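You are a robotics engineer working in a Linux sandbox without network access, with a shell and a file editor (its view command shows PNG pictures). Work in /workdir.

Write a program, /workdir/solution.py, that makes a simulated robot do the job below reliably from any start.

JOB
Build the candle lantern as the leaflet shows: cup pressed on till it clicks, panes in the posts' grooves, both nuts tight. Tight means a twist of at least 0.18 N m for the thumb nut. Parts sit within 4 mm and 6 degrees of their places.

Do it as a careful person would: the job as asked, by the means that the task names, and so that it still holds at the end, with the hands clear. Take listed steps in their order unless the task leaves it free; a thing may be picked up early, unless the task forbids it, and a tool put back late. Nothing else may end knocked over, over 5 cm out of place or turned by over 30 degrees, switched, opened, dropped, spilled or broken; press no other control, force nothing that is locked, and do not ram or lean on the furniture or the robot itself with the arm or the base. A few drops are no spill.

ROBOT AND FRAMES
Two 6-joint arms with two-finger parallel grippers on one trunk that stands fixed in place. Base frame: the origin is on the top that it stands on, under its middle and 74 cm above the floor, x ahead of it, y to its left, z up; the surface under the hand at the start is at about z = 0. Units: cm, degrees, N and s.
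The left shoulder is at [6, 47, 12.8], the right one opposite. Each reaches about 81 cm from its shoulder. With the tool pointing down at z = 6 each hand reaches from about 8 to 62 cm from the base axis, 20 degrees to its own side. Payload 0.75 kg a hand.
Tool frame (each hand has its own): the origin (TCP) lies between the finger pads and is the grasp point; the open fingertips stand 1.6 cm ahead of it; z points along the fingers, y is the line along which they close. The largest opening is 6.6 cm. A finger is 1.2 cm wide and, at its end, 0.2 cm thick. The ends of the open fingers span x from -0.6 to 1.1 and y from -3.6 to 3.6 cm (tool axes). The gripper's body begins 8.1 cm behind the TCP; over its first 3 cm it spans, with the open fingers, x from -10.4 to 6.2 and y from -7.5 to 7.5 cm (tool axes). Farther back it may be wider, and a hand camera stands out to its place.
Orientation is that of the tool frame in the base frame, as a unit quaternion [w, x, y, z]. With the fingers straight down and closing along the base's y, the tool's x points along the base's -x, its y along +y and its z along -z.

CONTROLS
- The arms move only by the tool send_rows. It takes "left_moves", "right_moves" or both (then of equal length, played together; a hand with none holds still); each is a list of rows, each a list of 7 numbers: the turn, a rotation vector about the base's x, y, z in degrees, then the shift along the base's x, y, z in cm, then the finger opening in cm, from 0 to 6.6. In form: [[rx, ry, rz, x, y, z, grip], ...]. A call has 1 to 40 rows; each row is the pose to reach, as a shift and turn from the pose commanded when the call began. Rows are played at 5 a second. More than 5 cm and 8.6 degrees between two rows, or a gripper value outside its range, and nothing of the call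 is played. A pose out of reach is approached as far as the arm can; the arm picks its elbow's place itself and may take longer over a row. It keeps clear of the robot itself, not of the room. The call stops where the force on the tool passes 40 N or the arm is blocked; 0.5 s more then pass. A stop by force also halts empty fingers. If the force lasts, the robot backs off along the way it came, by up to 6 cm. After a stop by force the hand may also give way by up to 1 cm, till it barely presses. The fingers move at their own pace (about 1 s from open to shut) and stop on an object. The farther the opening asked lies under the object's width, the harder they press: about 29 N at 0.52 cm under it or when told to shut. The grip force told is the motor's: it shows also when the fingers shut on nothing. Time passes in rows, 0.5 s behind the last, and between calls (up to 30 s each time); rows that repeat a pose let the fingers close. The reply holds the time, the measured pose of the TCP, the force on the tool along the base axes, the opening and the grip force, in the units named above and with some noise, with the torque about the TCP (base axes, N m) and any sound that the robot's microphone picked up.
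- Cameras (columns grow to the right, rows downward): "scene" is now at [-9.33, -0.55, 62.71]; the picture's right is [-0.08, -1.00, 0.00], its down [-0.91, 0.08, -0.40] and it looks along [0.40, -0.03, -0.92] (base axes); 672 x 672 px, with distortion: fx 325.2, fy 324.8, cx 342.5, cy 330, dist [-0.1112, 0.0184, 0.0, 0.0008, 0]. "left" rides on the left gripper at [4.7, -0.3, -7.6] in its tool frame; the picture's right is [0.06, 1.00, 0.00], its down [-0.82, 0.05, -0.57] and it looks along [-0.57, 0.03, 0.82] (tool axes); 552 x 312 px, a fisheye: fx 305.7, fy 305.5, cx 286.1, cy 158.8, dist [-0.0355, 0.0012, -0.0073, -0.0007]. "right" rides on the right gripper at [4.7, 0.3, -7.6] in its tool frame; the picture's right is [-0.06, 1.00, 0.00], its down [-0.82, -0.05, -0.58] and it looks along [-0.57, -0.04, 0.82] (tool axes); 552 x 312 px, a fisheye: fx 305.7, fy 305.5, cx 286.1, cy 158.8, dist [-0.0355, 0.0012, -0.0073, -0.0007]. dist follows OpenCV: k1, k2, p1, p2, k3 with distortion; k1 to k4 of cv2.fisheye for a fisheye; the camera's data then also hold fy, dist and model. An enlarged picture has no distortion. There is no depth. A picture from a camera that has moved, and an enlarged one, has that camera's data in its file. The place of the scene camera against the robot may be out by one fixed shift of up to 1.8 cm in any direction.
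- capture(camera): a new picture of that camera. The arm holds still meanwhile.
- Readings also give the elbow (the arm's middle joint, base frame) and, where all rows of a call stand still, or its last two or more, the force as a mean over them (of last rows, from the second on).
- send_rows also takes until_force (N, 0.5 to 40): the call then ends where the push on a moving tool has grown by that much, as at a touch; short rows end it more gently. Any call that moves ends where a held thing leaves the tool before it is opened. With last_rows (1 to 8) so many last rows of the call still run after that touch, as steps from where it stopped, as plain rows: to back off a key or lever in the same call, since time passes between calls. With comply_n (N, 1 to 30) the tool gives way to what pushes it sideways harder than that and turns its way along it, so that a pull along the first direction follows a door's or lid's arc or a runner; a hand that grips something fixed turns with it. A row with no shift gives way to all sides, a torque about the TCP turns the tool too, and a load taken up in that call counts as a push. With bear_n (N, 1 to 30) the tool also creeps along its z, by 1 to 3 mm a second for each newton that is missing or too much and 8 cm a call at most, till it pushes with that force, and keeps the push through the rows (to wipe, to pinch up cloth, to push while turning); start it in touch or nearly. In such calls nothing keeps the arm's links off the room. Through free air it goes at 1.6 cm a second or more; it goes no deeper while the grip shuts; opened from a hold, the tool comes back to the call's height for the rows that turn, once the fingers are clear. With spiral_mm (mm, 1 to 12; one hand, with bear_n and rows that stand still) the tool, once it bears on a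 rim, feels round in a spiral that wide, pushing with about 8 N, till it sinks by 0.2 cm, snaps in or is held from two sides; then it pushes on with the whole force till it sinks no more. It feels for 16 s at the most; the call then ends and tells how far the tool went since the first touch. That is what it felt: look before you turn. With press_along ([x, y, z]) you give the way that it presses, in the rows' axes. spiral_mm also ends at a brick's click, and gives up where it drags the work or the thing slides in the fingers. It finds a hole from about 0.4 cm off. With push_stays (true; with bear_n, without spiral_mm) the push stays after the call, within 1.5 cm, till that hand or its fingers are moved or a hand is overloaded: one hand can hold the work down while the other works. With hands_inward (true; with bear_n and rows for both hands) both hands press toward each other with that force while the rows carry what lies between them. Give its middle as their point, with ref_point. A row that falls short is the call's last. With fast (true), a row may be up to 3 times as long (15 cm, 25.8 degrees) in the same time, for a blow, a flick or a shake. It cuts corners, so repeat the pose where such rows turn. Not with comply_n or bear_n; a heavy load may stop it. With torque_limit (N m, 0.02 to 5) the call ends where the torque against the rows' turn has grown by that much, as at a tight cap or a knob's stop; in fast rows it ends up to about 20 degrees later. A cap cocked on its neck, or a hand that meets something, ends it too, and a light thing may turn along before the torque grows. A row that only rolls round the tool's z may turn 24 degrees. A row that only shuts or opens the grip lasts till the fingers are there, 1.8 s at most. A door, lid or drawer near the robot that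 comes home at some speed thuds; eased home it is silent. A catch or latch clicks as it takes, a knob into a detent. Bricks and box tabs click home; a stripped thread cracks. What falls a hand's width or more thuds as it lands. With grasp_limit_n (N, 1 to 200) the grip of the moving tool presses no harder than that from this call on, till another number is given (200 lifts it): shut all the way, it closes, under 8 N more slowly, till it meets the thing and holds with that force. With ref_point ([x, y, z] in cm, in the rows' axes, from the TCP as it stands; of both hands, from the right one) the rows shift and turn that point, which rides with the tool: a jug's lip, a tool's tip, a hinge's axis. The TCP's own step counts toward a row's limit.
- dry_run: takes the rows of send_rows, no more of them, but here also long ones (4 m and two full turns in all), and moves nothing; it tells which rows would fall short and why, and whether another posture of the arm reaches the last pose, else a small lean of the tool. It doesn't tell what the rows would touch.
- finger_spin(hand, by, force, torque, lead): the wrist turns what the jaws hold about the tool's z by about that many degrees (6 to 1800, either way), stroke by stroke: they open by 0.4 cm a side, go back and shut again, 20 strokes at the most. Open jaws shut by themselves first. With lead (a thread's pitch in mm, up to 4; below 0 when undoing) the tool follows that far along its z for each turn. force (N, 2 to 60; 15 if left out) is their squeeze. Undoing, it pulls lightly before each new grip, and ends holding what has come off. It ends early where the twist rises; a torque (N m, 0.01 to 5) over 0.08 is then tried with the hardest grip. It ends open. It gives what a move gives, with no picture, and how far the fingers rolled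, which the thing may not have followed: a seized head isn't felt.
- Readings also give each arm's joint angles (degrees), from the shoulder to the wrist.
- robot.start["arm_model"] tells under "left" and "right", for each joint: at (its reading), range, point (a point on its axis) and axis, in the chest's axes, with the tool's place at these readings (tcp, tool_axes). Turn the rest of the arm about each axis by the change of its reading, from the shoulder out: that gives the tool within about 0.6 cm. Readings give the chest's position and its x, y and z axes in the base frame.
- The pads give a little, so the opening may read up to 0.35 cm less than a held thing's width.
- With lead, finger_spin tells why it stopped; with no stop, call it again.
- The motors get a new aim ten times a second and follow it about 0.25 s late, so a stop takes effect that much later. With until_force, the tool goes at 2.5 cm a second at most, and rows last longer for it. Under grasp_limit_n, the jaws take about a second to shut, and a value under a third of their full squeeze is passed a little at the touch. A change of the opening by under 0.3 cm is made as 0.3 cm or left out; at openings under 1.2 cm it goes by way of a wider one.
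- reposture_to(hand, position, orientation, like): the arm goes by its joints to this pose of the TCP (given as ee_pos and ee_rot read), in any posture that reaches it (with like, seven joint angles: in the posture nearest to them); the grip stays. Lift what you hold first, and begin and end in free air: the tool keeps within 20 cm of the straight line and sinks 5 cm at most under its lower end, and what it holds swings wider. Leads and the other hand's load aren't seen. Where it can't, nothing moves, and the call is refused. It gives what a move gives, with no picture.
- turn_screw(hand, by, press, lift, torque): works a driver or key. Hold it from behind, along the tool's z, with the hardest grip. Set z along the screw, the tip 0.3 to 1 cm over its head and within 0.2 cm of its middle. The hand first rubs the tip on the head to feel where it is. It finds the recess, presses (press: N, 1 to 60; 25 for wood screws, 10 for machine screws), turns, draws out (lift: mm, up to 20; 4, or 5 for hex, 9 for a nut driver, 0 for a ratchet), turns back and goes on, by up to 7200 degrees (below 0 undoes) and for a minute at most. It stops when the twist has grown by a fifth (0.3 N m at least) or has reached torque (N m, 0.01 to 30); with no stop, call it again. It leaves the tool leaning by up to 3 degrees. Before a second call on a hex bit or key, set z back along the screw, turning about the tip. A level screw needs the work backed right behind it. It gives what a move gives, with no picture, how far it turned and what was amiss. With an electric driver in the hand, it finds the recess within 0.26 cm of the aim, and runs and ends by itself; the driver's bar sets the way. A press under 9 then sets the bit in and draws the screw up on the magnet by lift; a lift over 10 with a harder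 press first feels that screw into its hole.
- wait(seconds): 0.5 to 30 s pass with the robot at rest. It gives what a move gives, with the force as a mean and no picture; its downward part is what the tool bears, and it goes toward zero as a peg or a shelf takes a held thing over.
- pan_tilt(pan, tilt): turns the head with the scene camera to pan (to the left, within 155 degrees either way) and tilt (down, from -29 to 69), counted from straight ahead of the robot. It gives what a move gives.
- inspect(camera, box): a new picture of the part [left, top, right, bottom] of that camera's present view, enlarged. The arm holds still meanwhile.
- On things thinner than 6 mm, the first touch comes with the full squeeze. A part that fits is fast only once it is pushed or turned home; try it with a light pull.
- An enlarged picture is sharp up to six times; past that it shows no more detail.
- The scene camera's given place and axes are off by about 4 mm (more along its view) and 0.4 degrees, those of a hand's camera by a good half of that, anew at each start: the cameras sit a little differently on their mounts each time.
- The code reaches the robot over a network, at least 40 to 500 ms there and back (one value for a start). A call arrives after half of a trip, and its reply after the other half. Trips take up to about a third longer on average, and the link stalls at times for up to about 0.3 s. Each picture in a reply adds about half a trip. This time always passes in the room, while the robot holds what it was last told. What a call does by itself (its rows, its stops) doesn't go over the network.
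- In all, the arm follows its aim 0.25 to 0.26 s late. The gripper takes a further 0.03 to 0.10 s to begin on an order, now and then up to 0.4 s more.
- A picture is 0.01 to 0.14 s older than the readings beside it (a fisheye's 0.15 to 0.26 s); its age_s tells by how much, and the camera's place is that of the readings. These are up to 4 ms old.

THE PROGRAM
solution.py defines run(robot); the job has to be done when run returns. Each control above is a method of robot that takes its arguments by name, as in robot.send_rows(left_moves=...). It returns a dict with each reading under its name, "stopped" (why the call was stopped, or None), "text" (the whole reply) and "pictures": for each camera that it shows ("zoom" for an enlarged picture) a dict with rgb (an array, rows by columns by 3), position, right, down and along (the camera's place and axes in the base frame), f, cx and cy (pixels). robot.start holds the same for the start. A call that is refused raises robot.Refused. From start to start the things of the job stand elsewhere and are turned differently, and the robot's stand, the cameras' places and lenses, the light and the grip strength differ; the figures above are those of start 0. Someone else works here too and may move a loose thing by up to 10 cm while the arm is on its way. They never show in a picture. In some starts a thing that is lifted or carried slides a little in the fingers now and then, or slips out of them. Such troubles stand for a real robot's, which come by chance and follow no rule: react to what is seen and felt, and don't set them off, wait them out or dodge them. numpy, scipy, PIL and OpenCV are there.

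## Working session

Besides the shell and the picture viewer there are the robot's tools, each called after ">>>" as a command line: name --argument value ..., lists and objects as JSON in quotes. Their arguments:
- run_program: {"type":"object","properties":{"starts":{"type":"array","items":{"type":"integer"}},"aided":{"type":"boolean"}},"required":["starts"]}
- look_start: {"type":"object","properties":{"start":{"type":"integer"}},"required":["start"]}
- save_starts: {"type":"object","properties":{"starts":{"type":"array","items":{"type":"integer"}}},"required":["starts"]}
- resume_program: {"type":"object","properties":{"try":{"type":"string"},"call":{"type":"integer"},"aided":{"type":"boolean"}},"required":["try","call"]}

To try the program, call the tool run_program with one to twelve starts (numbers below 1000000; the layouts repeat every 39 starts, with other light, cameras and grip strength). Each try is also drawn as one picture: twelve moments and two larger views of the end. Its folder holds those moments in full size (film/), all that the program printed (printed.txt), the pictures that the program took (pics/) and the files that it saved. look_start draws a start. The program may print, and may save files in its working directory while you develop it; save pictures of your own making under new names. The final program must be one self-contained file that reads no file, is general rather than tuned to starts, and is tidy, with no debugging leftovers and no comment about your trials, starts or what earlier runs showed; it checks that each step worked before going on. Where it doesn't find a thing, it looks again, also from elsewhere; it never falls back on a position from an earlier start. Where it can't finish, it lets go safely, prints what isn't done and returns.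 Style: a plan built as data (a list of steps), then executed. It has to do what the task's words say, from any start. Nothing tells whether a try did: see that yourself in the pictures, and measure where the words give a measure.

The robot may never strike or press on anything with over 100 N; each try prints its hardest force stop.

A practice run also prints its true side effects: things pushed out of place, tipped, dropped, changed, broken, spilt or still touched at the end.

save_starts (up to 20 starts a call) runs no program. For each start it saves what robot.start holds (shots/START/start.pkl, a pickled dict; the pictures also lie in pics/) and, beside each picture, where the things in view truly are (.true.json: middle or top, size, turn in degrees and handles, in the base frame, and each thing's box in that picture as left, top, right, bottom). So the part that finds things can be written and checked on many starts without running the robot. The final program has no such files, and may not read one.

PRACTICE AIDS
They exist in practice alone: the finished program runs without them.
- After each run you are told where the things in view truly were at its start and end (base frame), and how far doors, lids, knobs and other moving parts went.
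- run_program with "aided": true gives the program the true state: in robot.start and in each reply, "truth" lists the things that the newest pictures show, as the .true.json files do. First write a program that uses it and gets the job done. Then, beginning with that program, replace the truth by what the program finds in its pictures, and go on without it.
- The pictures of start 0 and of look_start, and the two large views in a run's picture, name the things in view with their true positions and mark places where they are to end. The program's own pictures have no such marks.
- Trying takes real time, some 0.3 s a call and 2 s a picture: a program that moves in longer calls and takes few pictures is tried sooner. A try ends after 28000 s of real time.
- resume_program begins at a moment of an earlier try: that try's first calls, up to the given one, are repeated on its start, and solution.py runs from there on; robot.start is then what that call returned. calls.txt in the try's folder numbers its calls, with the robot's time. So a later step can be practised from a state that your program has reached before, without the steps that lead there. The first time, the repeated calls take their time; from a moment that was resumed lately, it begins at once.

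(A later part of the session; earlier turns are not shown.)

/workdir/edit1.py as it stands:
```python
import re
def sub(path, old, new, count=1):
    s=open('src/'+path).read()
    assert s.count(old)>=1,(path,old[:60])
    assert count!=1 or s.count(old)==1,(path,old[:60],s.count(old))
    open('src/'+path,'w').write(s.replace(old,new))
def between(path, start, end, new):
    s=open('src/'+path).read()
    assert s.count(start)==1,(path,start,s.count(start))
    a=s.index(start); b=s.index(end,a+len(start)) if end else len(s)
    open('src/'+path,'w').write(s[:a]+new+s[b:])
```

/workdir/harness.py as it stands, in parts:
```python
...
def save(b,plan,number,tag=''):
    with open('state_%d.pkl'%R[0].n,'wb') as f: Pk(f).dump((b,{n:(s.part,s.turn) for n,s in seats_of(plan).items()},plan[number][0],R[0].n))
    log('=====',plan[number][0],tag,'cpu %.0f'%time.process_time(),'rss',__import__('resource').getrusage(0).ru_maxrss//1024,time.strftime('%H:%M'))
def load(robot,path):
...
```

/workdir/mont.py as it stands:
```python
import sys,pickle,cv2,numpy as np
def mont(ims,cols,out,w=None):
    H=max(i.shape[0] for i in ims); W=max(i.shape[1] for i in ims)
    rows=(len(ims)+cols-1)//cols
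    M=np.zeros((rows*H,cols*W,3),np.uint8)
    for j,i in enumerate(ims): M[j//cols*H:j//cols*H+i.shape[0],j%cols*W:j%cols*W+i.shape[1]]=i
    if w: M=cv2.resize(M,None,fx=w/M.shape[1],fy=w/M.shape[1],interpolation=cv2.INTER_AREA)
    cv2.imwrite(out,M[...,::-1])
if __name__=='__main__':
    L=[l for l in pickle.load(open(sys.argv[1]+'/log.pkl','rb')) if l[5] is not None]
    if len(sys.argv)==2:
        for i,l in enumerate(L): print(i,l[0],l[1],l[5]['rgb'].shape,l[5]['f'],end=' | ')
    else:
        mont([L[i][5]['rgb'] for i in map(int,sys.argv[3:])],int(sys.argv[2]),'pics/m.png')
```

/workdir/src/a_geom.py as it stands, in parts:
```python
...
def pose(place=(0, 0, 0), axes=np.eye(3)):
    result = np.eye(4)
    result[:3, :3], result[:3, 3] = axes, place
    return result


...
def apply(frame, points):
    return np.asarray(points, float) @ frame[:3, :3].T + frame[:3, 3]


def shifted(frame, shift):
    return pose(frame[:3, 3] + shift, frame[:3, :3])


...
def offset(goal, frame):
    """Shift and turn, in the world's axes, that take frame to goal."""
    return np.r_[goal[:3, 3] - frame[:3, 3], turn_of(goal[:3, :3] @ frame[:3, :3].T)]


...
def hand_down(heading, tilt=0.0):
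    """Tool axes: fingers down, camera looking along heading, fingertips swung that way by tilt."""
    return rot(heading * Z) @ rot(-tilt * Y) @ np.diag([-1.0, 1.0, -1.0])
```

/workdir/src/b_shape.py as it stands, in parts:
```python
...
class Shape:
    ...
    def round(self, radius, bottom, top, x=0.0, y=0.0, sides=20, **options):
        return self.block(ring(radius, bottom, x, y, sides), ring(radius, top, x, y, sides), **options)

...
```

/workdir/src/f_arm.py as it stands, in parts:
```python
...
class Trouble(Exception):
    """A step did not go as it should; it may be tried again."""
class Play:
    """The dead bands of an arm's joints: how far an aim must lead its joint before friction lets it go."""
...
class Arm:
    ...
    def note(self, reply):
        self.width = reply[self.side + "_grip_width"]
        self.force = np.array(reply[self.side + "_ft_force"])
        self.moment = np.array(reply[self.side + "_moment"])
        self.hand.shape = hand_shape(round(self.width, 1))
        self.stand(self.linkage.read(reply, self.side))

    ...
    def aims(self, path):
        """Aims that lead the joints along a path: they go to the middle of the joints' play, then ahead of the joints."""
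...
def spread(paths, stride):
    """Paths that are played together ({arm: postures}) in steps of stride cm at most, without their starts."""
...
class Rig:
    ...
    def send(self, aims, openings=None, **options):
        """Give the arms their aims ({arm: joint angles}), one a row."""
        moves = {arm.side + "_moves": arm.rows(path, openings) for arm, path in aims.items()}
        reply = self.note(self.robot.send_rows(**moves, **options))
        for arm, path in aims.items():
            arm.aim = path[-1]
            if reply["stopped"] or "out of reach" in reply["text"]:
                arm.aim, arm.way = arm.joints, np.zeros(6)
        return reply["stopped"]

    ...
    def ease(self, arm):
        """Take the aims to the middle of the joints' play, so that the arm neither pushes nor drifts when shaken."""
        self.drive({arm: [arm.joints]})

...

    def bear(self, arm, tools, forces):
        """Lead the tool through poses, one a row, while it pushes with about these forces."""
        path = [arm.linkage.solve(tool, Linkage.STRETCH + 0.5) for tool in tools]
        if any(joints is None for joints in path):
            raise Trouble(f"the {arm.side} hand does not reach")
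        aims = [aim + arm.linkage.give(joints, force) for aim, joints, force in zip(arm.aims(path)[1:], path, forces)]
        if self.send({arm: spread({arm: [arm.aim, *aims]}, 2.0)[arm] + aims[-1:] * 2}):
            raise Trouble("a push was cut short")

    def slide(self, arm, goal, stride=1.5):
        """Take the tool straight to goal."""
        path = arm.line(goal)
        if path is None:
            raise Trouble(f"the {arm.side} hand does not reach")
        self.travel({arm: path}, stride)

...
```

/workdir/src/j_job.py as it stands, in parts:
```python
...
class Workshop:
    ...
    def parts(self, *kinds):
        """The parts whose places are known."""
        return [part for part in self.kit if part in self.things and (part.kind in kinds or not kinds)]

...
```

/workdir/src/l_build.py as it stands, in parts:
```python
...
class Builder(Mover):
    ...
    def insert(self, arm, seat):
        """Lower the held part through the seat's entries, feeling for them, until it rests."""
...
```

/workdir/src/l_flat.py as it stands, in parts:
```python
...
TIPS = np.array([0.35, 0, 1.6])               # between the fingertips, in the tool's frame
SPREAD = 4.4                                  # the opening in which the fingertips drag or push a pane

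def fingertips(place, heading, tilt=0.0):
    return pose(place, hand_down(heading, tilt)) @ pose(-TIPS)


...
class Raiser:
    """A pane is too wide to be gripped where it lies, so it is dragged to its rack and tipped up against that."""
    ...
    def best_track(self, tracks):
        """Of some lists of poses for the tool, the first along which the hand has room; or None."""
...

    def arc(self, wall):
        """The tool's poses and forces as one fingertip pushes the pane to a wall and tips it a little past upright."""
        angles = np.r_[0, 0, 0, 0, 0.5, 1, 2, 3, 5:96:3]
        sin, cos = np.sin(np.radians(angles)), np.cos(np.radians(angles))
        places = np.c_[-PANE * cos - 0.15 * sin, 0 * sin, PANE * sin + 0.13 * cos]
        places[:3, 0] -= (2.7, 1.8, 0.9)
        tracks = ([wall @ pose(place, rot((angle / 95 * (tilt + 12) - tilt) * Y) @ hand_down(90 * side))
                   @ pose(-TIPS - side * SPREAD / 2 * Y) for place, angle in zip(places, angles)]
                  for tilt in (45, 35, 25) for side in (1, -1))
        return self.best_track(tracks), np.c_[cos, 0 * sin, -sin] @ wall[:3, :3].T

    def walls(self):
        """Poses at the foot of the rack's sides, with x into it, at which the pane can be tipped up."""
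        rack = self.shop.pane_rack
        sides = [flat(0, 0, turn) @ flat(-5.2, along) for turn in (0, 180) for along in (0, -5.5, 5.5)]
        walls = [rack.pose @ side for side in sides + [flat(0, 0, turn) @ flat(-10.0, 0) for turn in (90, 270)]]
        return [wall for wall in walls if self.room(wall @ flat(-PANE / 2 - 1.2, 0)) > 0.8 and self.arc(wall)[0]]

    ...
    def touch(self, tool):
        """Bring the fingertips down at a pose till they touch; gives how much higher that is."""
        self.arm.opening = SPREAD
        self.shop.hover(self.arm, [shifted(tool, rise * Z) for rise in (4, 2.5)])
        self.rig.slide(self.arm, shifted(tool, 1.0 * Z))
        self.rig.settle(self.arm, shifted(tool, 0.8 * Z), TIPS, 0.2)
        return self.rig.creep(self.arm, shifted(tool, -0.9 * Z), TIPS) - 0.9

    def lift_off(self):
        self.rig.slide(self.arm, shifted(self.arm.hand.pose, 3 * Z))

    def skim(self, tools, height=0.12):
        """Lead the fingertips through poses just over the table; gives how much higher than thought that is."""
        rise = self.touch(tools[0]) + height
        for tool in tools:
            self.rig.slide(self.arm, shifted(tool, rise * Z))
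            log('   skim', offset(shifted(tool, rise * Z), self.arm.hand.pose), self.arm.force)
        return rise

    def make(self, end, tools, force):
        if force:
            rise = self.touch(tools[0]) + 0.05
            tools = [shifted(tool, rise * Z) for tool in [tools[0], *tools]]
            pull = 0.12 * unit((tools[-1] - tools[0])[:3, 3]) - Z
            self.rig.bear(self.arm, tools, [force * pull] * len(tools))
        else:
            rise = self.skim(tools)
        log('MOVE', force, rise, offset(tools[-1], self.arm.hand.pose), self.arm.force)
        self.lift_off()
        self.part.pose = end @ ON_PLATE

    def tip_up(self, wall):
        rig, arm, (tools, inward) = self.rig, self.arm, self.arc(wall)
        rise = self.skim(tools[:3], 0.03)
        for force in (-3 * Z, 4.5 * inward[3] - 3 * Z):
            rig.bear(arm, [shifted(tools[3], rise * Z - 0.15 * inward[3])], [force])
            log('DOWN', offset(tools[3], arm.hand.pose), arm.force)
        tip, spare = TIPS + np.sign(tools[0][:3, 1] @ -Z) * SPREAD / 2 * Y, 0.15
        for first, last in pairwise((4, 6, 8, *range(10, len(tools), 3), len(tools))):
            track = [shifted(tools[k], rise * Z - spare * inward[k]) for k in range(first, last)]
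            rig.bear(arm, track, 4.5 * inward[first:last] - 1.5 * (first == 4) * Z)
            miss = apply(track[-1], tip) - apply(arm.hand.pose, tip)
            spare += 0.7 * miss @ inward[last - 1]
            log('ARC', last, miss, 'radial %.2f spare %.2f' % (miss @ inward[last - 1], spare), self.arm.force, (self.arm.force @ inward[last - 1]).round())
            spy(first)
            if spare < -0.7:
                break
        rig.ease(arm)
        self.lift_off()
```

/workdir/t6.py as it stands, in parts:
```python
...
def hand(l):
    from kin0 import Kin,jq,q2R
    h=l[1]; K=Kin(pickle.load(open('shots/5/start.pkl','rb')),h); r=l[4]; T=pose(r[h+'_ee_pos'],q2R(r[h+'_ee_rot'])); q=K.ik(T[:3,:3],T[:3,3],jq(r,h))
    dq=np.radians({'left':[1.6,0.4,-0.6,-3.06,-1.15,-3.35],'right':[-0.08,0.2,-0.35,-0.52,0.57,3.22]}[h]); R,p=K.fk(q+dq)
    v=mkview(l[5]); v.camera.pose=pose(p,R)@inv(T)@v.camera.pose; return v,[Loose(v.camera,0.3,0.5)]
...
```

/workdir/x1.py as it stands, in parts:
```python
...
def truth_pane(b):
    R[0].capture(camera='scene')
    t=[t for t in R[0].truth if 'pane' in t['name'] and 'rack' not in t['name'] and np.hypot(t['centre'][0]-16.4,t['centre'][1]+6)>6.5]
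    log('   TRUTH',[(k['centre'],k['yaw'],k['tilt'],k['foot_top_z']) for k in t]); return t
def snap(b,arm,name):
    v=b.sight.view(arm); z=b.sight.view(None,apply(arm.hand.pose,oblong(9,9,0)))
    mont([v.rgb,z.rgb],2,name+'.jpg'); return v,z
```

```bash
cd /workdir; python - <<'EOF'
import glob,cv2
from mont import mont
ims=[]
for r,n in (('052',8),('053',6)):
    fs=sorted(glob.glob('runs/%s_start123/pics/*zoom*.png'%r),key=lambda f:int(f.split('/')[-1].split('_')[0]))[-n:]
    print(fs)
    ims+=[cv2.imread(f)[126:426,176:426,::-1] for f in fs[:6]]
ims=[(255*(i/255)**0.6).astype('uint8') for i in ims]
mont(ims,6,'o.jpg')
EOF
```

```text
['runs/052_start123/pics/824_zoom.png', 'runs/052_start123/pics/826_zoom.png', 'runs/052_start123/pics/829_zoom.png', 'runs/052_start123/pics/832_zoom.png', 'runs/052_start123/pics/835_zoom.png', 'runs/052_start123/pics/838_zoom.png', 'runs/052_start123/pics/841_zoom.png', 'runs/052_start123/pics/844_zoom.png']
['runs/053_start123/pics/825_zoom.png', 'runs/053_start123/pics/827_zoom.png', 'runs/053_start123/pics/830_zoom.png', 'runs/053_start123/pics/833_zoom.png', 'runs/053_start123/pics/836_zoom.png', 'runs/053_start123/pics/839_zoom.png']
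```

View /workdir/o.jpg

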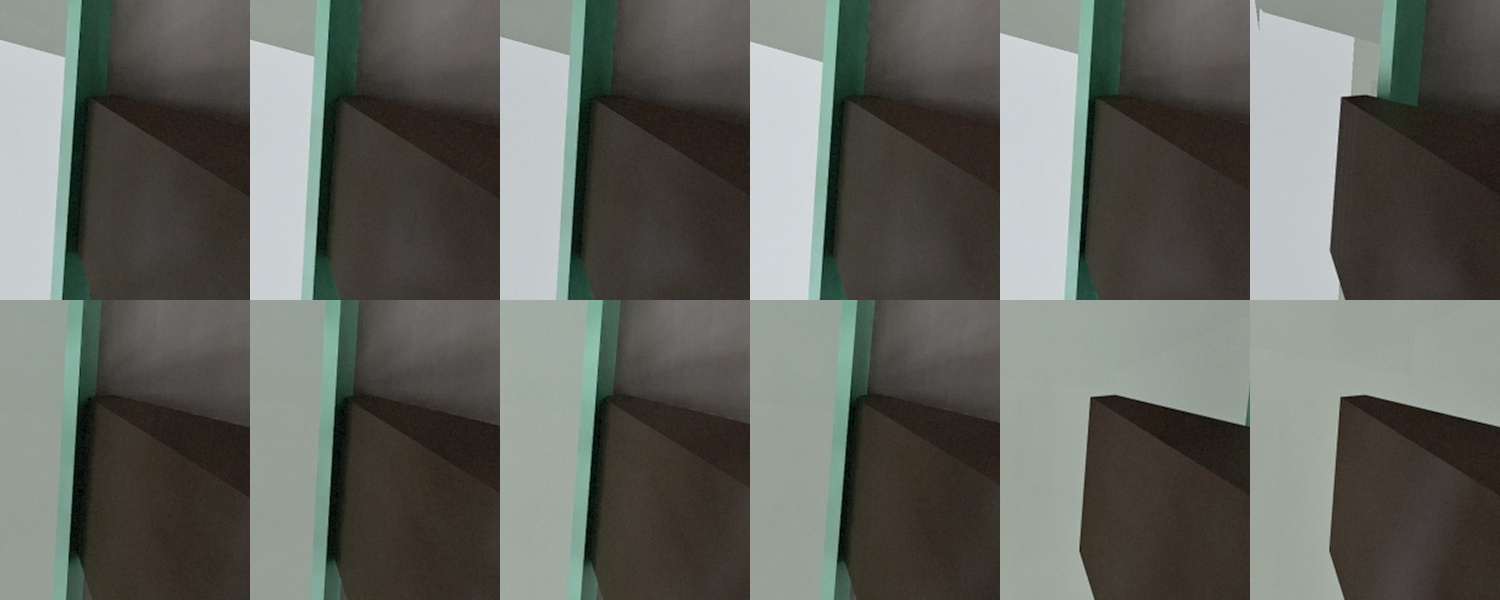

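```bash
cd /workdir; cut -c1-150 runs/053_start123/raw.txt | tail -26; cat src/e_kin.py
```

```text
753 1134.1 send_rows 4 r [14.56, -26.02, 2.63] 4.41 0.0 [0.1, -4.0, 2.6] [-0.21, -0.07, -0.15] 4.4 1798809608
754 1135.5 send_rows 4 r [14.53, -25.95, 2.46] 4.39 0.1 [-3.4, -4.3, 11.4] [-0.19, 0.2, -0.1] 4.4 1798809609
755 1136.8 send_rows 4 r [14.51, -25.94, 2.44] 4.33 0.1 [-6.7, -9.1, 25.5] [-0.35, 0.53, -0.16] 4.4 1798809610
756 1138.2 send_rows 4 r [14.62, -25.9, 2.5] 4.41 0.0 [0.9, -3.7, -0.2] [0.12, 0.19, -0.03] 4.4 1798809611
757 1139.6 send_rows 4 r [15.63, -25.91, 2.56] 4.41 0.1 [-1.1, 6.7, -3.7] [-0.12, -0.13, 0.0] 4.4 1798809612
758 1140.9 send_rows 4 r [16.25, -25.96, 2.49] 4.41 0.1 [-6.2, -6.4, 11.0] [-0.33, 0.13, -0.14] 4.4 1798809613
759 1142.3 send_rows 4 r [17.27, -25.89, 2.48] 4.39 0.1 [-1.9, -4.3, 7.3] [-0.22, 0.01, -0.17] 4.4 1798809614
761 1143.6 send_rows 3 r [17.3, -25.88, 2.51] 4.43 1.7 [-4.1, 6.5, 1.6] [-0.22, 0.15, -0.22] 4.4 1798809617
764 1144.9 send_rows 3 r [17.33, -25.92, 2.52] 4.51 4.1 [-13.0, -3.4, 9.5] [-0.22, 0.45, -0.26] 4.4 1798809620
767 1146.3 send_rows 3 r [17.36, -25.9, 2.57] 4.56 4.9 [-12.4, 3.7, -4.6] [-0.24, 0.11, -0.15] 4.4 1798809623
770 1147.6 send_rows 3 r [18.23, -26.24, 2.9] 4.41 0.0 [-0.1, 1.4, -4.5] [0.23, 0.18, 0.05] 4.4 1798809625
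773 1149.0 send_rows 3 r [19.28, -26.44, 3.4] 4.41 0.1 [0.5, 0.2, -6.4] [0.13, 0.06, 0.1] 4.4 1798809627
776 1150.5 send_rows 4 r [19.42, -26.51, 3.35] 4.41 0.0 [-0.6, 3.0, -0.3] [-0.13, -0.11, 0.03] 4.4 1798809630
777 1152.5 send_rows 7 r [19.56, -26.61, 6.3] 4.41 0.0 [-0.2, 2.0, -7.3] [0.15, -0.01, 0.16] 4.4 1798809631
778 1155.4 send_rows 11 r [15.71, -25.83, 6.51] 4.41 0.0 [1.1, 0.2, 4.2] [-0.23, 0.1, -0.12] 4.4 1798809632
779 1157.1 send_rows 6 r [15.36, -25.88, 3.44] 4.41 0.1 [-0.5, -0.4, 4.7] [-0.22, 0.04, -0.13] 4.4 1798809633
780 1158.5 send_rows 4 r [15.42, -25.93, 3.15] 4.41 0.0 [-0.6, 0.1, 4.3] [-0.22, 0.04, -0.14] 4.4 1798809634
781 1159.8 send_rows 4 r [15.39, -25.85, 2.84] 4.41 0.1 [0.0, 0.3, 4.4] [-0.19, 0.07, -0.16] 4.4 1798809635
782 1161.2 send_rows 4 r [15.4, -25.88, 2.48] 4.41 0.2 [-0.9, -0.2, 2.7] [-0.03, 0.02, -0.02] 4.4 1798809636
783 1162.6 send_rows 4 r [15.32, -25.81, 2.32] 4.37 0.1 [-2.8, -3.6, 15.7] [-0.26, 0.35, -0.08] 4.4 1798809637
784 1164.0 send_rows 4 r [15.32, -25.8, 2.31] 4.39 0.1 [-5.0, -5.4, 25.5] [-0.66, 0.57, -0.16] 4.4 1798809638
785 1165.3 send_rows 4 r [15.37, -25.83, 2.41] 4.41 0.0 [-1.1, -4.1, -2.3] [0.19, 0.0, 0.14] 4.4 1798809639
786 1166.7 send_rows 4 r [15.88, -25.91, 2.31] 4.45 2.1 [-10.1, -10.1, 15.5] [-0.39, 0.48, 0.04] 4.4 1798809640
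787 1168.0 send_rows 4 r [16.35, -25.71, 2.33] 4.41 0.0 [1.7, 2.9, -1.2] [0.02, -0.08, 0.13] 4.4 1798809641
788 1169.1 send_rows 4 r [16.37, -25.68, 2.31] 4.41 0.0 [-0.4, -2.0, 1.6] [0.17, 0.14, 0.13] 4.4 1798809641
789 1170.1 send_rows 6 r [16.55, -25.46, 2.41] 4.41 0.0 [0.3, 4.2, 1.2] [-0.19, 0.06, -0.14] 4.4 1798809642


# ---------------------------------------------------------------- an arm's geometry

def quaternion_pose(place, quaternion):
    return pose(place, Rotation.from_quat(np.roll(quaternion, -1)).as_matrix())


class Linkage:
    """Waist, shoulder, elbow, forearm roll, wrist and tool roll, with the errors of their readings."""

    STRETCH = 59.0  # farthest that the wrist is taken from the shoulder
    STIFFNESS = np.array([0.75, 4.6, 4.0, 0.17, 0.65, 0.17])  # N m for each degree that an aim leads its joint
    DRIFT = np.r_[[0.06] * 3, [0.15] * 3]  # what the model of the errors leaves unexplained

    def __init__(self, start, side):
        model, used = start["arm_model"][side], [0, 1, 3, 4, 5, 6]
        points = np.array(model["point"]) + start["chest position"]
        mirror = np.sign(model["axis"][0][2])
        self.signs = np.array([mirror, 1, 1, mirror, 1, mirror])
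        self.used = used
        self.limits = np.array(model["range"])[used]
        self.shoulder = points[1]
        upper = points[3] - points[1]
        self.lengths = length(np.array([upper, points[5] - points[3], model["tcp"] - np.array(model["point"][5])]))
        outward = np.cross(model["axis"][1], Z)
        self.bend = np.degrees(np.arctan2(upper @ outward, upper[2])) - model["at"][1]
        # errors: six joint zeros, four sags, the shoulder's pose, the tool's pose, the drift
        self.errors = np.zeros(28)
        self.doubt = np.diag(np.r_[1.0, 1.0, 1.0, 2.5, 2.5, 3.5, [0.6] * 4, 1.0, 1.0, 0.2, [0.5] * 3,
                                   [0.06] * 3, [0.4] * 3, self.DRIFT]**2)
        self.last_look, self.middle = None, (None, None)

    def chain(self, joints):
        """The tool's pose, and a point on each joint's axis and that axis."""
        waist = rot(joints[0] * Z)
        elbow = self.shoulder + waist @ rot((joints[1] + self.bend) * Y)[:, 2] * self.lengths[0]
        forearm = waist @ rot((joints[1] + joints[2]) * Y)
        wrist = elbow + forearm[:, 2] * self.lengths[1]
        rolled = forearm @ rot(joints[3] * Z)
        tool = rolled @ rot(joints[4] * Y) @ rot(joints[5] * Z)
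        points = np.array([self.shoulder, self.shoulder, elbow, wrist, wrist, wrist])
        axes = np.array([Z, waist[:, 1], waist[:, 1], forearm[:, 2], rolled[:, 1], tool[:, 2]])
        return pose(wrist + tool[:, 2] * self.lengths[2], tool), points, axes

    def told(self, joints):
        """The pose that the robot reports at these joint angles."""
        return self.chain(joints)[0]

    def limb_poses(self, joints):
        """Poses of the upper arm and the forearm, with z along them."""
        _, points, axes = self.chain(joints)
        ways = unit(np.diff(points[1:4], axis=0))
        return [pose(point, np.c_[np.cross(axes[1], way), axes[1], way]) for point, way in zip(points[1:3], ways)]

    def rows_for(self, start, end, stride):
        """How many rows the way between two postures takes."""
        steps = [self.jacobian(joints) @ (end - start) for joints in (start, (start + end) / 2, end)]
        return int(max(max(length(step[:3]), length(step[3:]) / 2) for step in steps) / stride) + 1

    def jacobian(self, joints):
        tool, points, axes = self.chain(joints)
        return np.vstack([np.radians(np.cross(axes, tool[:3, 3] - points)).T, axes.T])

    def give(self, joints, force):
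        """How far the aims must lead the joints for the tool to push with a force."""
        return force @ np.degrees(self.jacobian(joints)[:3]) / 100 / self.STIFFNESS

    def real(self, joints, errors=None):
        """Where the tool really is at these joint angles."""
        errors = self.errors if errors is None else errors
        load = np.degrees(self.jacobian(joints)[2]) / 50
        tool = self.told(joints + errors[:6] + load * np.r_[0, errors[6:10], 0])
        stand = pose(self.shoulder)
        return moved(moved(stand, errors[10:16]) @ inv(stand) @ tool @ moved(np.eye(4), errors[16:22]), errors[22:])

    def sensitivity(self, joints):
        now = self.real(joints)
        return np.array([offset(self.real(joints, self.errors + 0.01 * step), now) for step in np.eye(28)]).T * 100

    def expect(self, joints):
        """Get ready for a look from these joint angles; gives the covariance of the tool's pose."""
        travel = 99.0 if self.last_look is None else length(joints - self.last_look)
        keep = np.r_[np.ones(22), np.full(6, 0.9 * np.exp(-travel / 15))]
        self.errors *= keep
        self.doubt = self.doubt * np.outer(keep, keep) + np.diag(np.r_[np.zeros(22), self.DRIFT**2] * (1 - keep**2))
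        self.last_look = joints
        rows = self.sensitivity(joints)
        return rows @ self.doubt @ rows.T

    def learn(self, joints, seen, doubt):
        """Take in the tool's pose, and its covariance, as a look has corrected them."""
        rows = self.sensitivity(joints)
        before = rows @ self.doubt @ rows.T
        gain = self.doubt @ rows.T @ np.linalg.inv(before)
        self.doubt = self.doubt - gain @ (before - doubt) @ gain.T
        for _ in range(2):
            self.errors = self.errors + gain @ offset(seen, self.real(joints))

    def joints_told(self, goal, stretch=None):
        """Joint angles at which the robot reports this pose, or None where it is out of reach."""
        wrist = goal[:3, 3] - goal[:3, 2] * self.lengths[2] - self.shoulder
        span, (upper, fore, _) = length(wrist), self.lengths
        if not 8 < span < (stretch or upper + fore):
            return None
        waist = np.degrees(np.arctan2(wrist[1], wrist[0]))
        slope = np.degrees(np.arctan2(length(wrist[:2]), wrist[2]))
        first = slope - np.degrees(np.arccos((upper**2 + span**2 - fore**2) / (2 * upper * span))) - self.bend
        second = slope + np.degrees(np.arccos((fore**2 + span**2 - upper**2) / (2 * fore * span)))
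        rest = (rot(waist * Z) @ rot(second * Y)).T @ goal[:3, :3]
        wrist_angles = np.degrees([np.arctan2(rest[1, 2], rest[0, 2]), np.arccos(np.clip(rest[2, 2], -1, 1)),
                                   np.arctan2(rest[2, 1], -rest[2, 0])])
        return np.r_[waist, first, second - first, wrist_angles]

    def allowed(self, joints, spare=4.0):
        return (joints is not None and np.all(joints > self.limits[:, 0] + spare)
                and np.all(joints < self.limits[:, 1] - spare) and abs(joints[3]) < 110 and joints[4] > 12)

    def solve(self, goal, stretch=STRETCH):
        """Joint angles that really put the tool at goal, or None."""
        joints = self.joints_told(goal)
        for _ in range(3):
            if joints is None:
                return None
            told = goal @ inv(self.real(joints)) @ self.told(joints)
            joints = self.joints_told(told)
        if joints is None or self.joints_told(told, stretch) is None:
            return None
        return joints if self.allowed(joints) else None

    def stretch(self, points):
        """How far the wrist is from the shoulder when the fingers point straight down at points near the middle."""
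        key = self.errors.tobytes()
        if key != self.middle[0]:
            joints = np.array([-75 * np.sign(self.shoulder[1]), 45, 30, 0, 105, 0])
            real = self.real(joints)
            self.middle = key, self.chain(joints)[1][3] - real[:3, 3] + (real[:3, 2] + Z) * self.lengths[2]
        return length(points + self.middle[1] - self.shoulder)

    def sharpen(self, joints, reported):
        """Joint angles near the given ones that agree with a reported pose."""
        scale = np.r_[[1 / 0.007] * 3, [1 / 0.04] * 3]
        rows = np.vstack([self.jacobian(joints) * scale[:, None], np.eye(6) / 0.1])
        gaps = np.r_[offset(reported, self.told(joints)) * scale, np.zeros(6)]
        return joints + np.linalg.lstsq(rows, gaps, rcond=None)[0]

    def read(self, reply, side):
        joints = np.array(reply[side + "_joint angles"])[self.used] * self.signs
        return self.sharpen(joints, quaternion_pose(reply[side + "_ee_pos"], reply[side + "_ee_rot"]))
```

```bash
cd /workdir; python - <<'EOF'
import glob,harness as H, numpy as np
for f in sorted(glob.glob('runs/039_start12[5-8]/state_[4-9]*.pkl'))[::5]+['runs/046_start123/state_748.pkl']:
    try:
        b,_,_=H.load(None,f[5:])
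        for a in b.arms: print(f[5:],a.side[0],(a.play.bands[:,0]/H.Play.HALF).round(1),(a.play.bands[:,1]/H.Play.HALF).round(1))
    except Exception as e: print(f,e)
EOF
cat > e1.py <<'EOF'
from edit1 import *
sub('f_arm.py','''                arm.aim, arm.way = arm.joints, np.zeros(6)
''','''                arm.aim, arm.way, arm.play = arm.joints, np.zeros(6), Play()
''')
sub('f_arm.py','''        self.width = reply[self.side + "_grip_width"]
''','''        self.width, self.squeeze = reply[self.side + "_grip_width"], reply[self.side + "_grip_force"]
''')
sub('f_arm.py','''    def bear(self, arm, tools, forces):
        """Lead the tool through poses, one a row, while it pushes with about these forces."""''','''    def bear(self, arm, tools, forces, stride=2.0):
        """Lead the tool through poses while it pushes with about these forces."""''')
sub('f_arm.py','''        if self.send({arm: spread({arm: [arm.aim, *aims]}, 2.0)[arm] + aims[-1:] * 2}):
            raise Trouble("a push was cut short")''','''        aims = spread({arm: [arm.aim, *aims]}, stride)[arm] + aims[-1:] * 2
        if any(self.send({arm: aims[first:first + 40]}) for first in range(0, len(aims), 40)):
            raise Trouble("a push was cut short")''')
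EOF
python e1.py
cat > solution.py <<'EOF'
import sys; sys.path.insert(0,'/workdir')
def run(robot):
    import x1 as X, dev, time
    from x1 import np,log,flat,rot,pose,Z,Y,shifted,apply,hand_down,offset,PANE,cv2
    b,plan,k=X.load(robot,'046_start123/state_748.pkl'); arm=b.right; rig=b.rig
    part=[p for p in b.parts(X.GLASS) if p.parent is None][0]
    r=X.Raiser(b,part); wall=b.wall; s=1; w=wall[:3,0]; tip=(0.35,s*2.2,1.6)
    def tool(place,th): return wall@pose(place,rot(-th*Y)@hand_down(90*s))@pose((-0.35,-s*2.2,-1.6))
    for th,F in ((45,4),(30,4),(45,6),(20,4),(30,6)):
      try:
        tools=r.best_track([[tool((-PANE-d,0,0.2*np.sin(np.radians(th))),th) for d in ((2.7,1.8,0.9,0.3) if (th,F)==(45,4) else (0.8,0.3))]])
        log('variant',th,F,tools is not None)
        if tools is None: continue
        rise=r.touch(tools[0])+0.12; log('rise',rise); bands=arm.play.bands
        for t in tools: rig.slide(arm,shifted(t,rise*Z)); arm.play.bands=bands
        log('  skim',offset(shifted(t,rise*Z),arm.hand.pose),arm.force,arm.squeeze)
        ahead=0.2
        for h,f,d in ((-0.04,F/2,0.5),(-0.04,F,1),(0.15,F,1),(0.4,F,0.5),(0.9,F,0)):
            t=shifted(tools[-1],(rise+h)*Z+ahead*w)
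            rig.bear(arm,[t],[wall[:3,:3]@np.array([f,0,-d])],0.06); o=apply(t,tip)-apply(arm.hand.pose,tip); f=arm.force
            ahead+=min(0.1-o@w,0.2)
            tr=X.truth_pane(b); log('  lift',h,o,round(ahead,2),f,arm.squeeze,arm.width)
        rig.ease(arm); r.lift_off()
      except X.Trouble as e: log(e); r.lift_off()
EOF
```

```text
039_start125/state_42.pkl l [-7.5 -1.1  5.6  6.4 -6.4 -2.2] [1.8 0.5 1.4 0.7 2.  2. ]
039_start125/state_42.pkl r [-2.4 -0.1 -0.7  5.1 -1.8 -4.3] [0.4 0.8 1.3 0.3 1.1 0.4]
039_start125/state_573.pkl l [-3.9 -0.7  6.1  6.5 -4.8 -4.5] [0.6 0.9 0.7 0.4 0.5 1.5]
039_start125/state_573.pkl r [ 2.1 -0.7  0.8 -5.1 -5.1  4.2] [1.  0.9 1.2 0.4 0.7 0.8]
039_start125/state_756.pkl l [-7.  -0.6  5.9  7.1 -5.1 -3.6] [1.3 0.9 0.8 0.7 0.7 1.7]
039_start125/state_756.pkl r [ 0.5  0.3 -0.8 -1.4 -0.9 -0.1] [1.1 0.9 0.7 0.8 0.6 0.9]
039_start126/state_423.pkl l [ 0.1 -0.2  3.5  6.3 -2.6  2.9] [0.3 1.  1.2 0.5 0.4 1.6]
039_start126/state_423.pkl r [ 0.4  0.1 -2.  -1.5  0.5 -0.5] [0.8 1.  0.9 0.6 0.3 0.7]
039_start126/state_583.pkl l [-2.9 -2.3  4.8  5.7 -8.2 -2. ] [0.7 1.3 1.3 0.8 0.6 0.7]
039_start126/state_583.pkl r [ 5.6  0.1  3.7 -5.4 -3.9  3.1] [1.1 0.9 1.6 0.3 1.  0.4]
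039_start126/state_806.pkl l [-5.9 -0.5  5.6  6.3 -5.3 -5.5] [0.5 1.4 1.3 0.3 0.7 1. ]
039_start126/state_806.pkl r [ 2.8 -1.   0.7 -5.2 -1.6  2.4] [0.9 1.1 1.3 0.4 0.6 1. ]
039_start127/state_46.pkl l [-6.4 -0.7  5.   8.  -5.2 -2.8] [1.  0.3 0.6 0.8 0.9 2. ]
039_start127/state_46.pkl r [ 1.6 -0.1 -0.1 -3.1  0.6  1.5] [0.3 0.8 0.4 0.3 0.3 0.8]
039_start128/state_486.pkl l [-7.3 -0.9  6.3  7.9 -5.8 -2.8] [0.3 0.7 1.2 0.5 0.8 0.4]
039_start128/state_486.pkl r [ 0.7 -0.2 -1.5 -1.4  0.6  1.3] [0.6 0.8 0.8 0.7 0.6 0.9]
039_start128/state_663.pkl l [-6.6 -0.7  6.9  8.2 -6.5 -2.7] [1.  0.9 0.8 0.9 0.5 1. ]
039_start128/state_663.pkl r [ 0.7 -0.2 -2.5 -0.4  2.7 -1.2] [0.6 0.9 1.  0.4 0.7 0.5]
039_start128/state_880.pkl l [-6.6 -0.7  6.9  8.2 -6.5 -2.7] [1.  0.9 0.8 0.9 0.5 1. ]
039_start128/state_880.pkl r [ 3.8  0.1 -0.1 -3.  -2.3  3.8] [1.5 1.  0.6 1.3 0.3 2. ]
046_start123/state_748.pkl l [ 0.6  0.5 -0.  -0.6  0.8 -0.2] [1.  0.7 0.9 0.5 0.5 0.5]
046_start123/state_748.pkl r [ -4.6   1.9  -1.6   8.8  -4.7 -11.2] [1.4 0.6 0.7 2.  0.5 1.1]
```

>>> resume_program --try "046_start123" --call 748 --aided true

```text
start 123: the program ran to its end; ended at 1291 s after 105 calls; force stops 0; side effects: none; picture: runs/054_start123/film.png
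truly, at the start (base frame, cm): lantern base middle [27.8, -1.3, 9.5], turned -66.0 degrees; beeswax candle middle [-0.2, -20.8, 3.5], turned -116.0 degrees; corner post middle [37.5, 35.4, 8.5], turned -90.0 degrees; glass pane middle [35.5, -19.4, 7.0], turned 0.0 degrees; corner post middle [37.5, 29.8, 8.5], turned 0.0 degrees; glass pane middle [35.5, -24.4, 7.0], turned 0.0 degrees; corner post middle [37.5, 24.2, 8.5], turned -90.0 degrees; glass pane middle [35.5, -29.6, 7.0], turned 0.0 degrees; corner post middle [37.5, 18.6, 8.5], turned 180.0 degrees; glass pane middle [35.5, -34.4, 7.0], turned 0.0 degrees; top frame middle [12.9, 28.6, 0.8], turned -163.0 degrees; copper hood middle [9.3, -9.0, 2.8], turned 21.0 degrees; strap handle middle [27.0, -42.6, 3.8], turned 156.0 degrees; candle cup middle [10.5, 9.7, 1.7], turned -143.0 degrees; thumb nut middle [6.3, -27.2, 0.8], turned 90.0 degrees; thumb nut middle [21.7, -28.0, 0.8], turned 59.0 degrees
truly, at the end (base frame, cm): lantern base middle [16.3, -6.0, 9.5], turned -136.0 degrees; beeswax candle middle [16.3, -5.9, 7.1], turned 139.0 degrees; corner post middle [9.5, -5.9, 8.7], turned -48.0 degrees; glass pane middle [19.8, -9.4, 8.7], turned 44.0 degrees; corner post middle [16.2, -12.7, 8.7], turned 44.0 degrees; glass pane middle [13.0, -2.5, 8.7], turned 44.0 degrees; corner post middle [23.1, -6.1, 8.7], turned 134.0 degrees; glass pane middle [19.8, -2.7, 8.7], turned 134.0 degrees; corner post middle [16.4, 0.8, 8.7], turned -136.0 degrees; glass pane middle [23.8, -27.1, 0.2], turned 90.0 degrees; top frame middle [12.9, 28.6, 0.8], turned -163.0 degrees; copper hood middle [50.2, -29.9, 2.8], turned -70.0 degrees; strap handle middle [30.2, -45.9, 3.8], turned -159.0 degrees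; candle cup middle [16.3, -6.0, 3.9], turned 127.0 degrees; thumb nut middle [6.3, -27.2, 0.8], turned 90.0 degrees; thumb nut middle [46.4, -46.0, 0.8], turned -4.0 degrees
```

```bash
cd /workdir; cat runs/054_start123/log.txt | sed 's/\[[0-9]* [0-9]*s\]//' | awk '/TRUTH/{t=$NF; next}{print $0, t; t=""}' | cut -c1-170
```

```text
 variant 45 4 True 
 rise -0.009796240867962824 
   skim [-0.06 -0.03  0.05 -0.07 -0.27 -0.35] [-1.5 -3.3  4.9] 0.0 
   lift -0.04 [-0.03 -0.16  0.  ] 0.33 [-6.6 -1.5  3.8] 1.6 4.45 0.3])]
   lift -0.04 [ 0.08 -0.03 -0.02] 0.35 [-11.1   5.9  -2.6] 2.2 4.47 0.3])]
   lift 0.15 [ 0.04 -0.01  0.04] 0.41 [-10.1  -0.5  -6.9] 3.2 4.49 0.3])]
   lift 0.4 [ 0.08 -0.01  0.08] 0.42 [-11.6  -0.2  -7.9] 4.9 4.54 0.5])]
   lift 0.9 [ 0.07 -0.01  0.11] 0.45 [-12.4  -0.4  -6.2] 5.2 4.58 1.0])]
 variant 30 4 True 
 rise -9.31366267509226e-05 
   skim [ 0.13  0.11  0.08  0.63 -0.3  -0.83] [-6.3 -9.7 13. ] 0.7 
   lift -0.04 [-0.05 -0.    0.01] 0.35 [-6.5 -4.3  4.1] 1.8 4.45 0.3])]
   lift -0.04 [ 0.07 -0.19 -0.01] 0.38 [-10.8   1.6  -5.5] 4.2 4.54 0.3])]
   lift 0.15 [-0.85  0.17 -0.22] 0.58 [ 0.7  1.2 -3. ] 0.1 4.41 0.3])]
   lift 0.4 [-0.8   0.23 -0.18] 0.78 [ 0.2 -0.4 -4.5] 0.0 4.41 0.3])]
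   lift 0.9 [-0.99  0.22 -0.23] 0.98 [ 0.   1.2 -7.1] 0.1 4.41 0.3])]
 variant 45 6 True 
 rise -0.014189684002755554 
   skim [ 0.05 -0.01 -0.05  0.13  0.13  0.24] [-2.5  4.4 -4. ] 0.0 
   lift -0.04 [-0.13  0.02 -0.18] 0.4 [-5.6  1.6 -2.1] 1.2 4.43 0.3])]
   lift -0.04 [ 0.03  0.03 -0.2 ] 0.47 [-20.6 -10.8  13.5] 2.9 4.49 0.3])]
   lift 0.15 [-1.    0.18 -0.36] 0.67 [-0.1 -1.7 -2.9] 0.0 4.41 0.3])]
   lift 0.4 [-1.01  0.04 -0.35] 0.87 [-2.6  4.8 -5. ] 0.0 4.41 0.3])]
   lift 0.9 [-1.06  0.06 -0.44] 1.07 [ 0.4  0.4 -7.5] 0.1 4.41 0.3])]
 variant 20 4 True 
 rise 0.028692158718256033 
   skim [ 0.06  0.19  0.1   0.16 -0.01 -0.05] [-3.2 -5.9  2.2] 0.0 
   lift -0.04 [-0.06  0.13  0.04] 0.36 [-5.6 -5.6  5.6] 2.1 4.47 0.3])]
   lift -0.04 [0.05 0.15 0.03] 0.41 [-12.8  -5.9   7.4] 4.7 4.56 0.3])]
   lift 0.15 [0.08 0.14 0.2 ] 0.44 [-12.3  -0.1  -6.3] 6.5 4.6 0.3])]
   lift 0.4 [0.1  0.12 0.14] 0.44 [-12.6   1.8  -7.1] 6.4 4.58 0.6])]
   lift 0.9 [0.05 0.13 0.13] 0.48 [-11.6   0.5  -5.9] 6.6 4.6 1.2])]
 variant 30 6 True 
 rise 0.0088223171410855 
   skim [ 0.06 -0.04  0.01 -0.27  0.25 -0.06] [-0.4 -0.1 -4.3] 0.1 
   lift -0.04 [-0.05 -0.08  0.03] 0.35 [-7.8 -2.7  1.9] 2.4 4.47 0.3])]
   lift -0.04 [-0.02 -0.26 -0.08] 0.47 [-17.2   3.6  -2.1] 8.6 4.64 0.3])]
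   lift 0.15 [-1.32  0.24 -0.33] 0.67 [ 1.1 -1.  -5.5] 0.0 4.41 0.3])]
   lift 0.4 [-1.27  0.02 -0.36] 0.87 [-1.2  2.3 -3.1] 0.1 4.41 0.3])]
   lift 0.9 [-1.44  0.13 -0.39] 1.07 [ 0.9  1.6 -6.6] 0.1 4.41 0.3])]
```

```bash
cd /workdir; cat > e1.py <<'EOF'
from edit1 import *
sub('f_arm.py','''                arm.aim, arm.way, arm.play = arm.joints, np.zeros(6), Play()
''','''                arm.aim, arm.way = arm.joints, np.zeros(6)
''')
between('l_flat.py','    def arc(self, wall):','    def walls(self):','''    def arc(self, wall):
        """The tool's poses as one fingertip pushes the pane to a wall, and then tips it up through ANGLES."""
        angles = np.r_[0, 0, 0, ANGLES]
        sin, cos = np.sin(np.radians(angles)), np.cos(np.radians(angles))
        places = np.c_[-PANE * cos - 0.15 * sin, 0 * sin, PANE * sin + 0.06 * cos]
        places[:4, 0] -= (2.7, 1.8, 0.9, 0.2)
        return self.best_track([wall @ pose(place, rot((angle / 95 * (tilt + 15) - tilt) * Y) @ hand_down(90 * side))
                                @ pose(-TIPS - side * SPREAD / 2 * Y) for place, angle in zip(places, angles)]
                               for tilt in (17, 27) for side in (1, -1))

''')
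sub('l_flat.py','and self.arc(wall)[0]]','and self.arc(wall)]')
sub('l_flat.py','''

def fingertips''','''ANGLES = np.r_[0, 0, 0, 0, 0, 0.7, 1.6, 3.2, 5.5, 9:50:6, 50:96:5]  # through which a pane is tipped up


def fingertips''')
between('l_flat.py','    def skim(self, tools','    def make(self','''    def skim(self, tools):
        """Lead the fingertips through poses just over the table; gives how much higher than thought that is."""
        rise, bands = self.touch(tools[0]), self.arm.play.bands
        for tool in tools:
            self.rig.slide(self.arm, shifted(tool, (rise + 0.15) * Z))
            self.arm.play.bands = bands
            log('   skim', offset(shifted(tool, (rise + 0.15) * Z), self.arm.hand.pose), self.arm.force)
        return rise

''')
between('l_flat.py','    def tip_up(self, wall):',None,'''    def tip_up(self, wall, count=99):
        """Press one fingertip low on the pane's edge, and lift that by friction till the pane leans on the wall."""
        arm, tools = self.arm, self.arc(wall)
        shift, ahead, force = (self.skim(tools[:4]) + 0.03) * Z, 0.0, 1.0
        tip = TIPS - np.sign(tools[0][2, 1]) * SPREAD / 2 * Y
        for tool, angle in list(zip(tools[4:], ANGLES[1:]))[:count]:
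            inward = wall[:3, :3] @ rot(angle * Y) @ X
            force += 1.0 * (angle == 0 and arm.squeeze < 5)
            tool = shifted(tool, shift + ahead * inward)
            self.rig.bear(arm, [tool], [force * inward - 0.7 * (angle < 2) * Z], 0.06 + angle / 80)
            miss = apply(tool, tip) - apply(arm.hand.pose, tip)
            shift, ahead = shift + 0.6 * (miss - (miss @ inward) * inward), ahead + min(0.07 - miss @ inward, 0.2)
            log('ARC', angle, miss, 'radial %.2f ahead %.2f' % (miss @ inward, ahead), shift, force, arm.force, arm.squeeze)
            if ahead > 0.9:
                break
        spy(0)
        self.rig.ease(arm)
        self.lift_off()
''')
EOF
python e1.py
cat > solution.py <<'EOF'
import sys; sys.path.insert(0,'/workdir')
def run(robot):
    import x1 as X, dev, time
    from x1 import np,log,flat,rot,pose,Z,shifted,apply
    b,plan,k=X.load(robot,'046_start123/state_748.pkl'); arm=b.right; rig=b.rig
    part=[p for p in b.parts(X.GLASS) if p.parent is None][0]
    dev.spy=lambda k:(X.truth_pane(b))
    r=X.Raiser(b,part)
    for n in (7,7,7,7,99):
        try: r.tip_up(b.wall,n)
        except X.Trouble as e: log(e); r.lift_off()
    dev.spy(99); X.snap(b,arm,'end')
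    X.save(b,plan,k)
EOF
```

```text
(no output)
```

>>> resume_program --try "046_start123" --call 748 --aided true

```text
start 123: the program ran to its end; ended at 1313 s after 107 calls; force stops 1, the hardest at 48 N; side effects: none; picture: runs/055_start123/film.png
truly, at the start (base frame, cm): lantern base middle [27.8, -1.3, 9.5], turned -66.0 degrees; beeswax candle middle [-0.2, -20.8, 3.5], turned -116.0 degrees; corner post middle [37.5, 35.4, 8.5], turned -90.0 degrees; glass pane middle [35.5, -19.4, 7.0], turned 0.0 degrees; corner post middle [37.5, 29.8, 8.5], turned 0.0 degrees; glass pane middle [35.5, -24.4, 7.0], turned 0.0 degrees; corner post middle [37.5, 24.2, 8.5], turned -90.0 degrees; glass pane middle [35.5, -29.6, 7.0], turned 0.0 degrees; corner post middle [37.5, 18.6, 8.5], turned 180.0 degrees; glass pane middle [35.5, -34.4, 7.0], turned 0.0 degrees; top frame middle [12.9, 28.6, 0.8], turned -163.0 degrees; copper hood middle [9.3, -9.0, 2.8], turned 21.0 degrees; strap handle middle [27.0, -42.6, 3.8], turned 156.0 degrees; candle cup middle [10.5, 9.7, 1.7], turned -143.0 degrees; thumb nut middle [6.3, -27.2, 0.8], turned 90.0 degrees; thumb nut middle [21.7, -28.0, 0.8], turned 59.0 degrees
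truly, at the end (base frame, cm): lantern base middle [16.3, -6.0, 9.5], turned -136.0 degrees; beeswax candle middle [16.3, -5.9, 7.1], turned 139.0 degrees; corner post middle [9.5, -5.9, 8.7], turned -48.0 degrees; glass pane middle [19.8, -9.4, 8.7], turned 44.0 degrees; corner post middle [16.2, -12.7, 8.7], turned 44.0 degrees; glass pane middle [13.0, -2.5, 8.7], turned 44.0 degrees; corner post middle [23.1, -6.1, 8.7], turned 134.0 degrees; glass pane middle [19.8, -2.7, 8.7], turned 134.0 degrees; corner post middle [16.4, 0.8, 8.7], turned -136.0 degrees; glass pane middle [23.5, -26.9, 0.2], turned 90.0 degrees; top frame middle [12.9, 28.6, 0.8], turned -163.0 degrees; copper hood middle [50.2, -29.9, 2.8], turned -70.0 degrees; strap handle middle [30.2, -45.9, 3.8], turned -159.0 degrees; candle cup middle [16.3, -6.0, 3.9], turned 127.0 degrees; thumb nut middle [6.3, -27.2, 0.8], turned 90.0 degrees; thumb nut middle [46.4, -46.0, 0.8], turned -4.0 degrees
```

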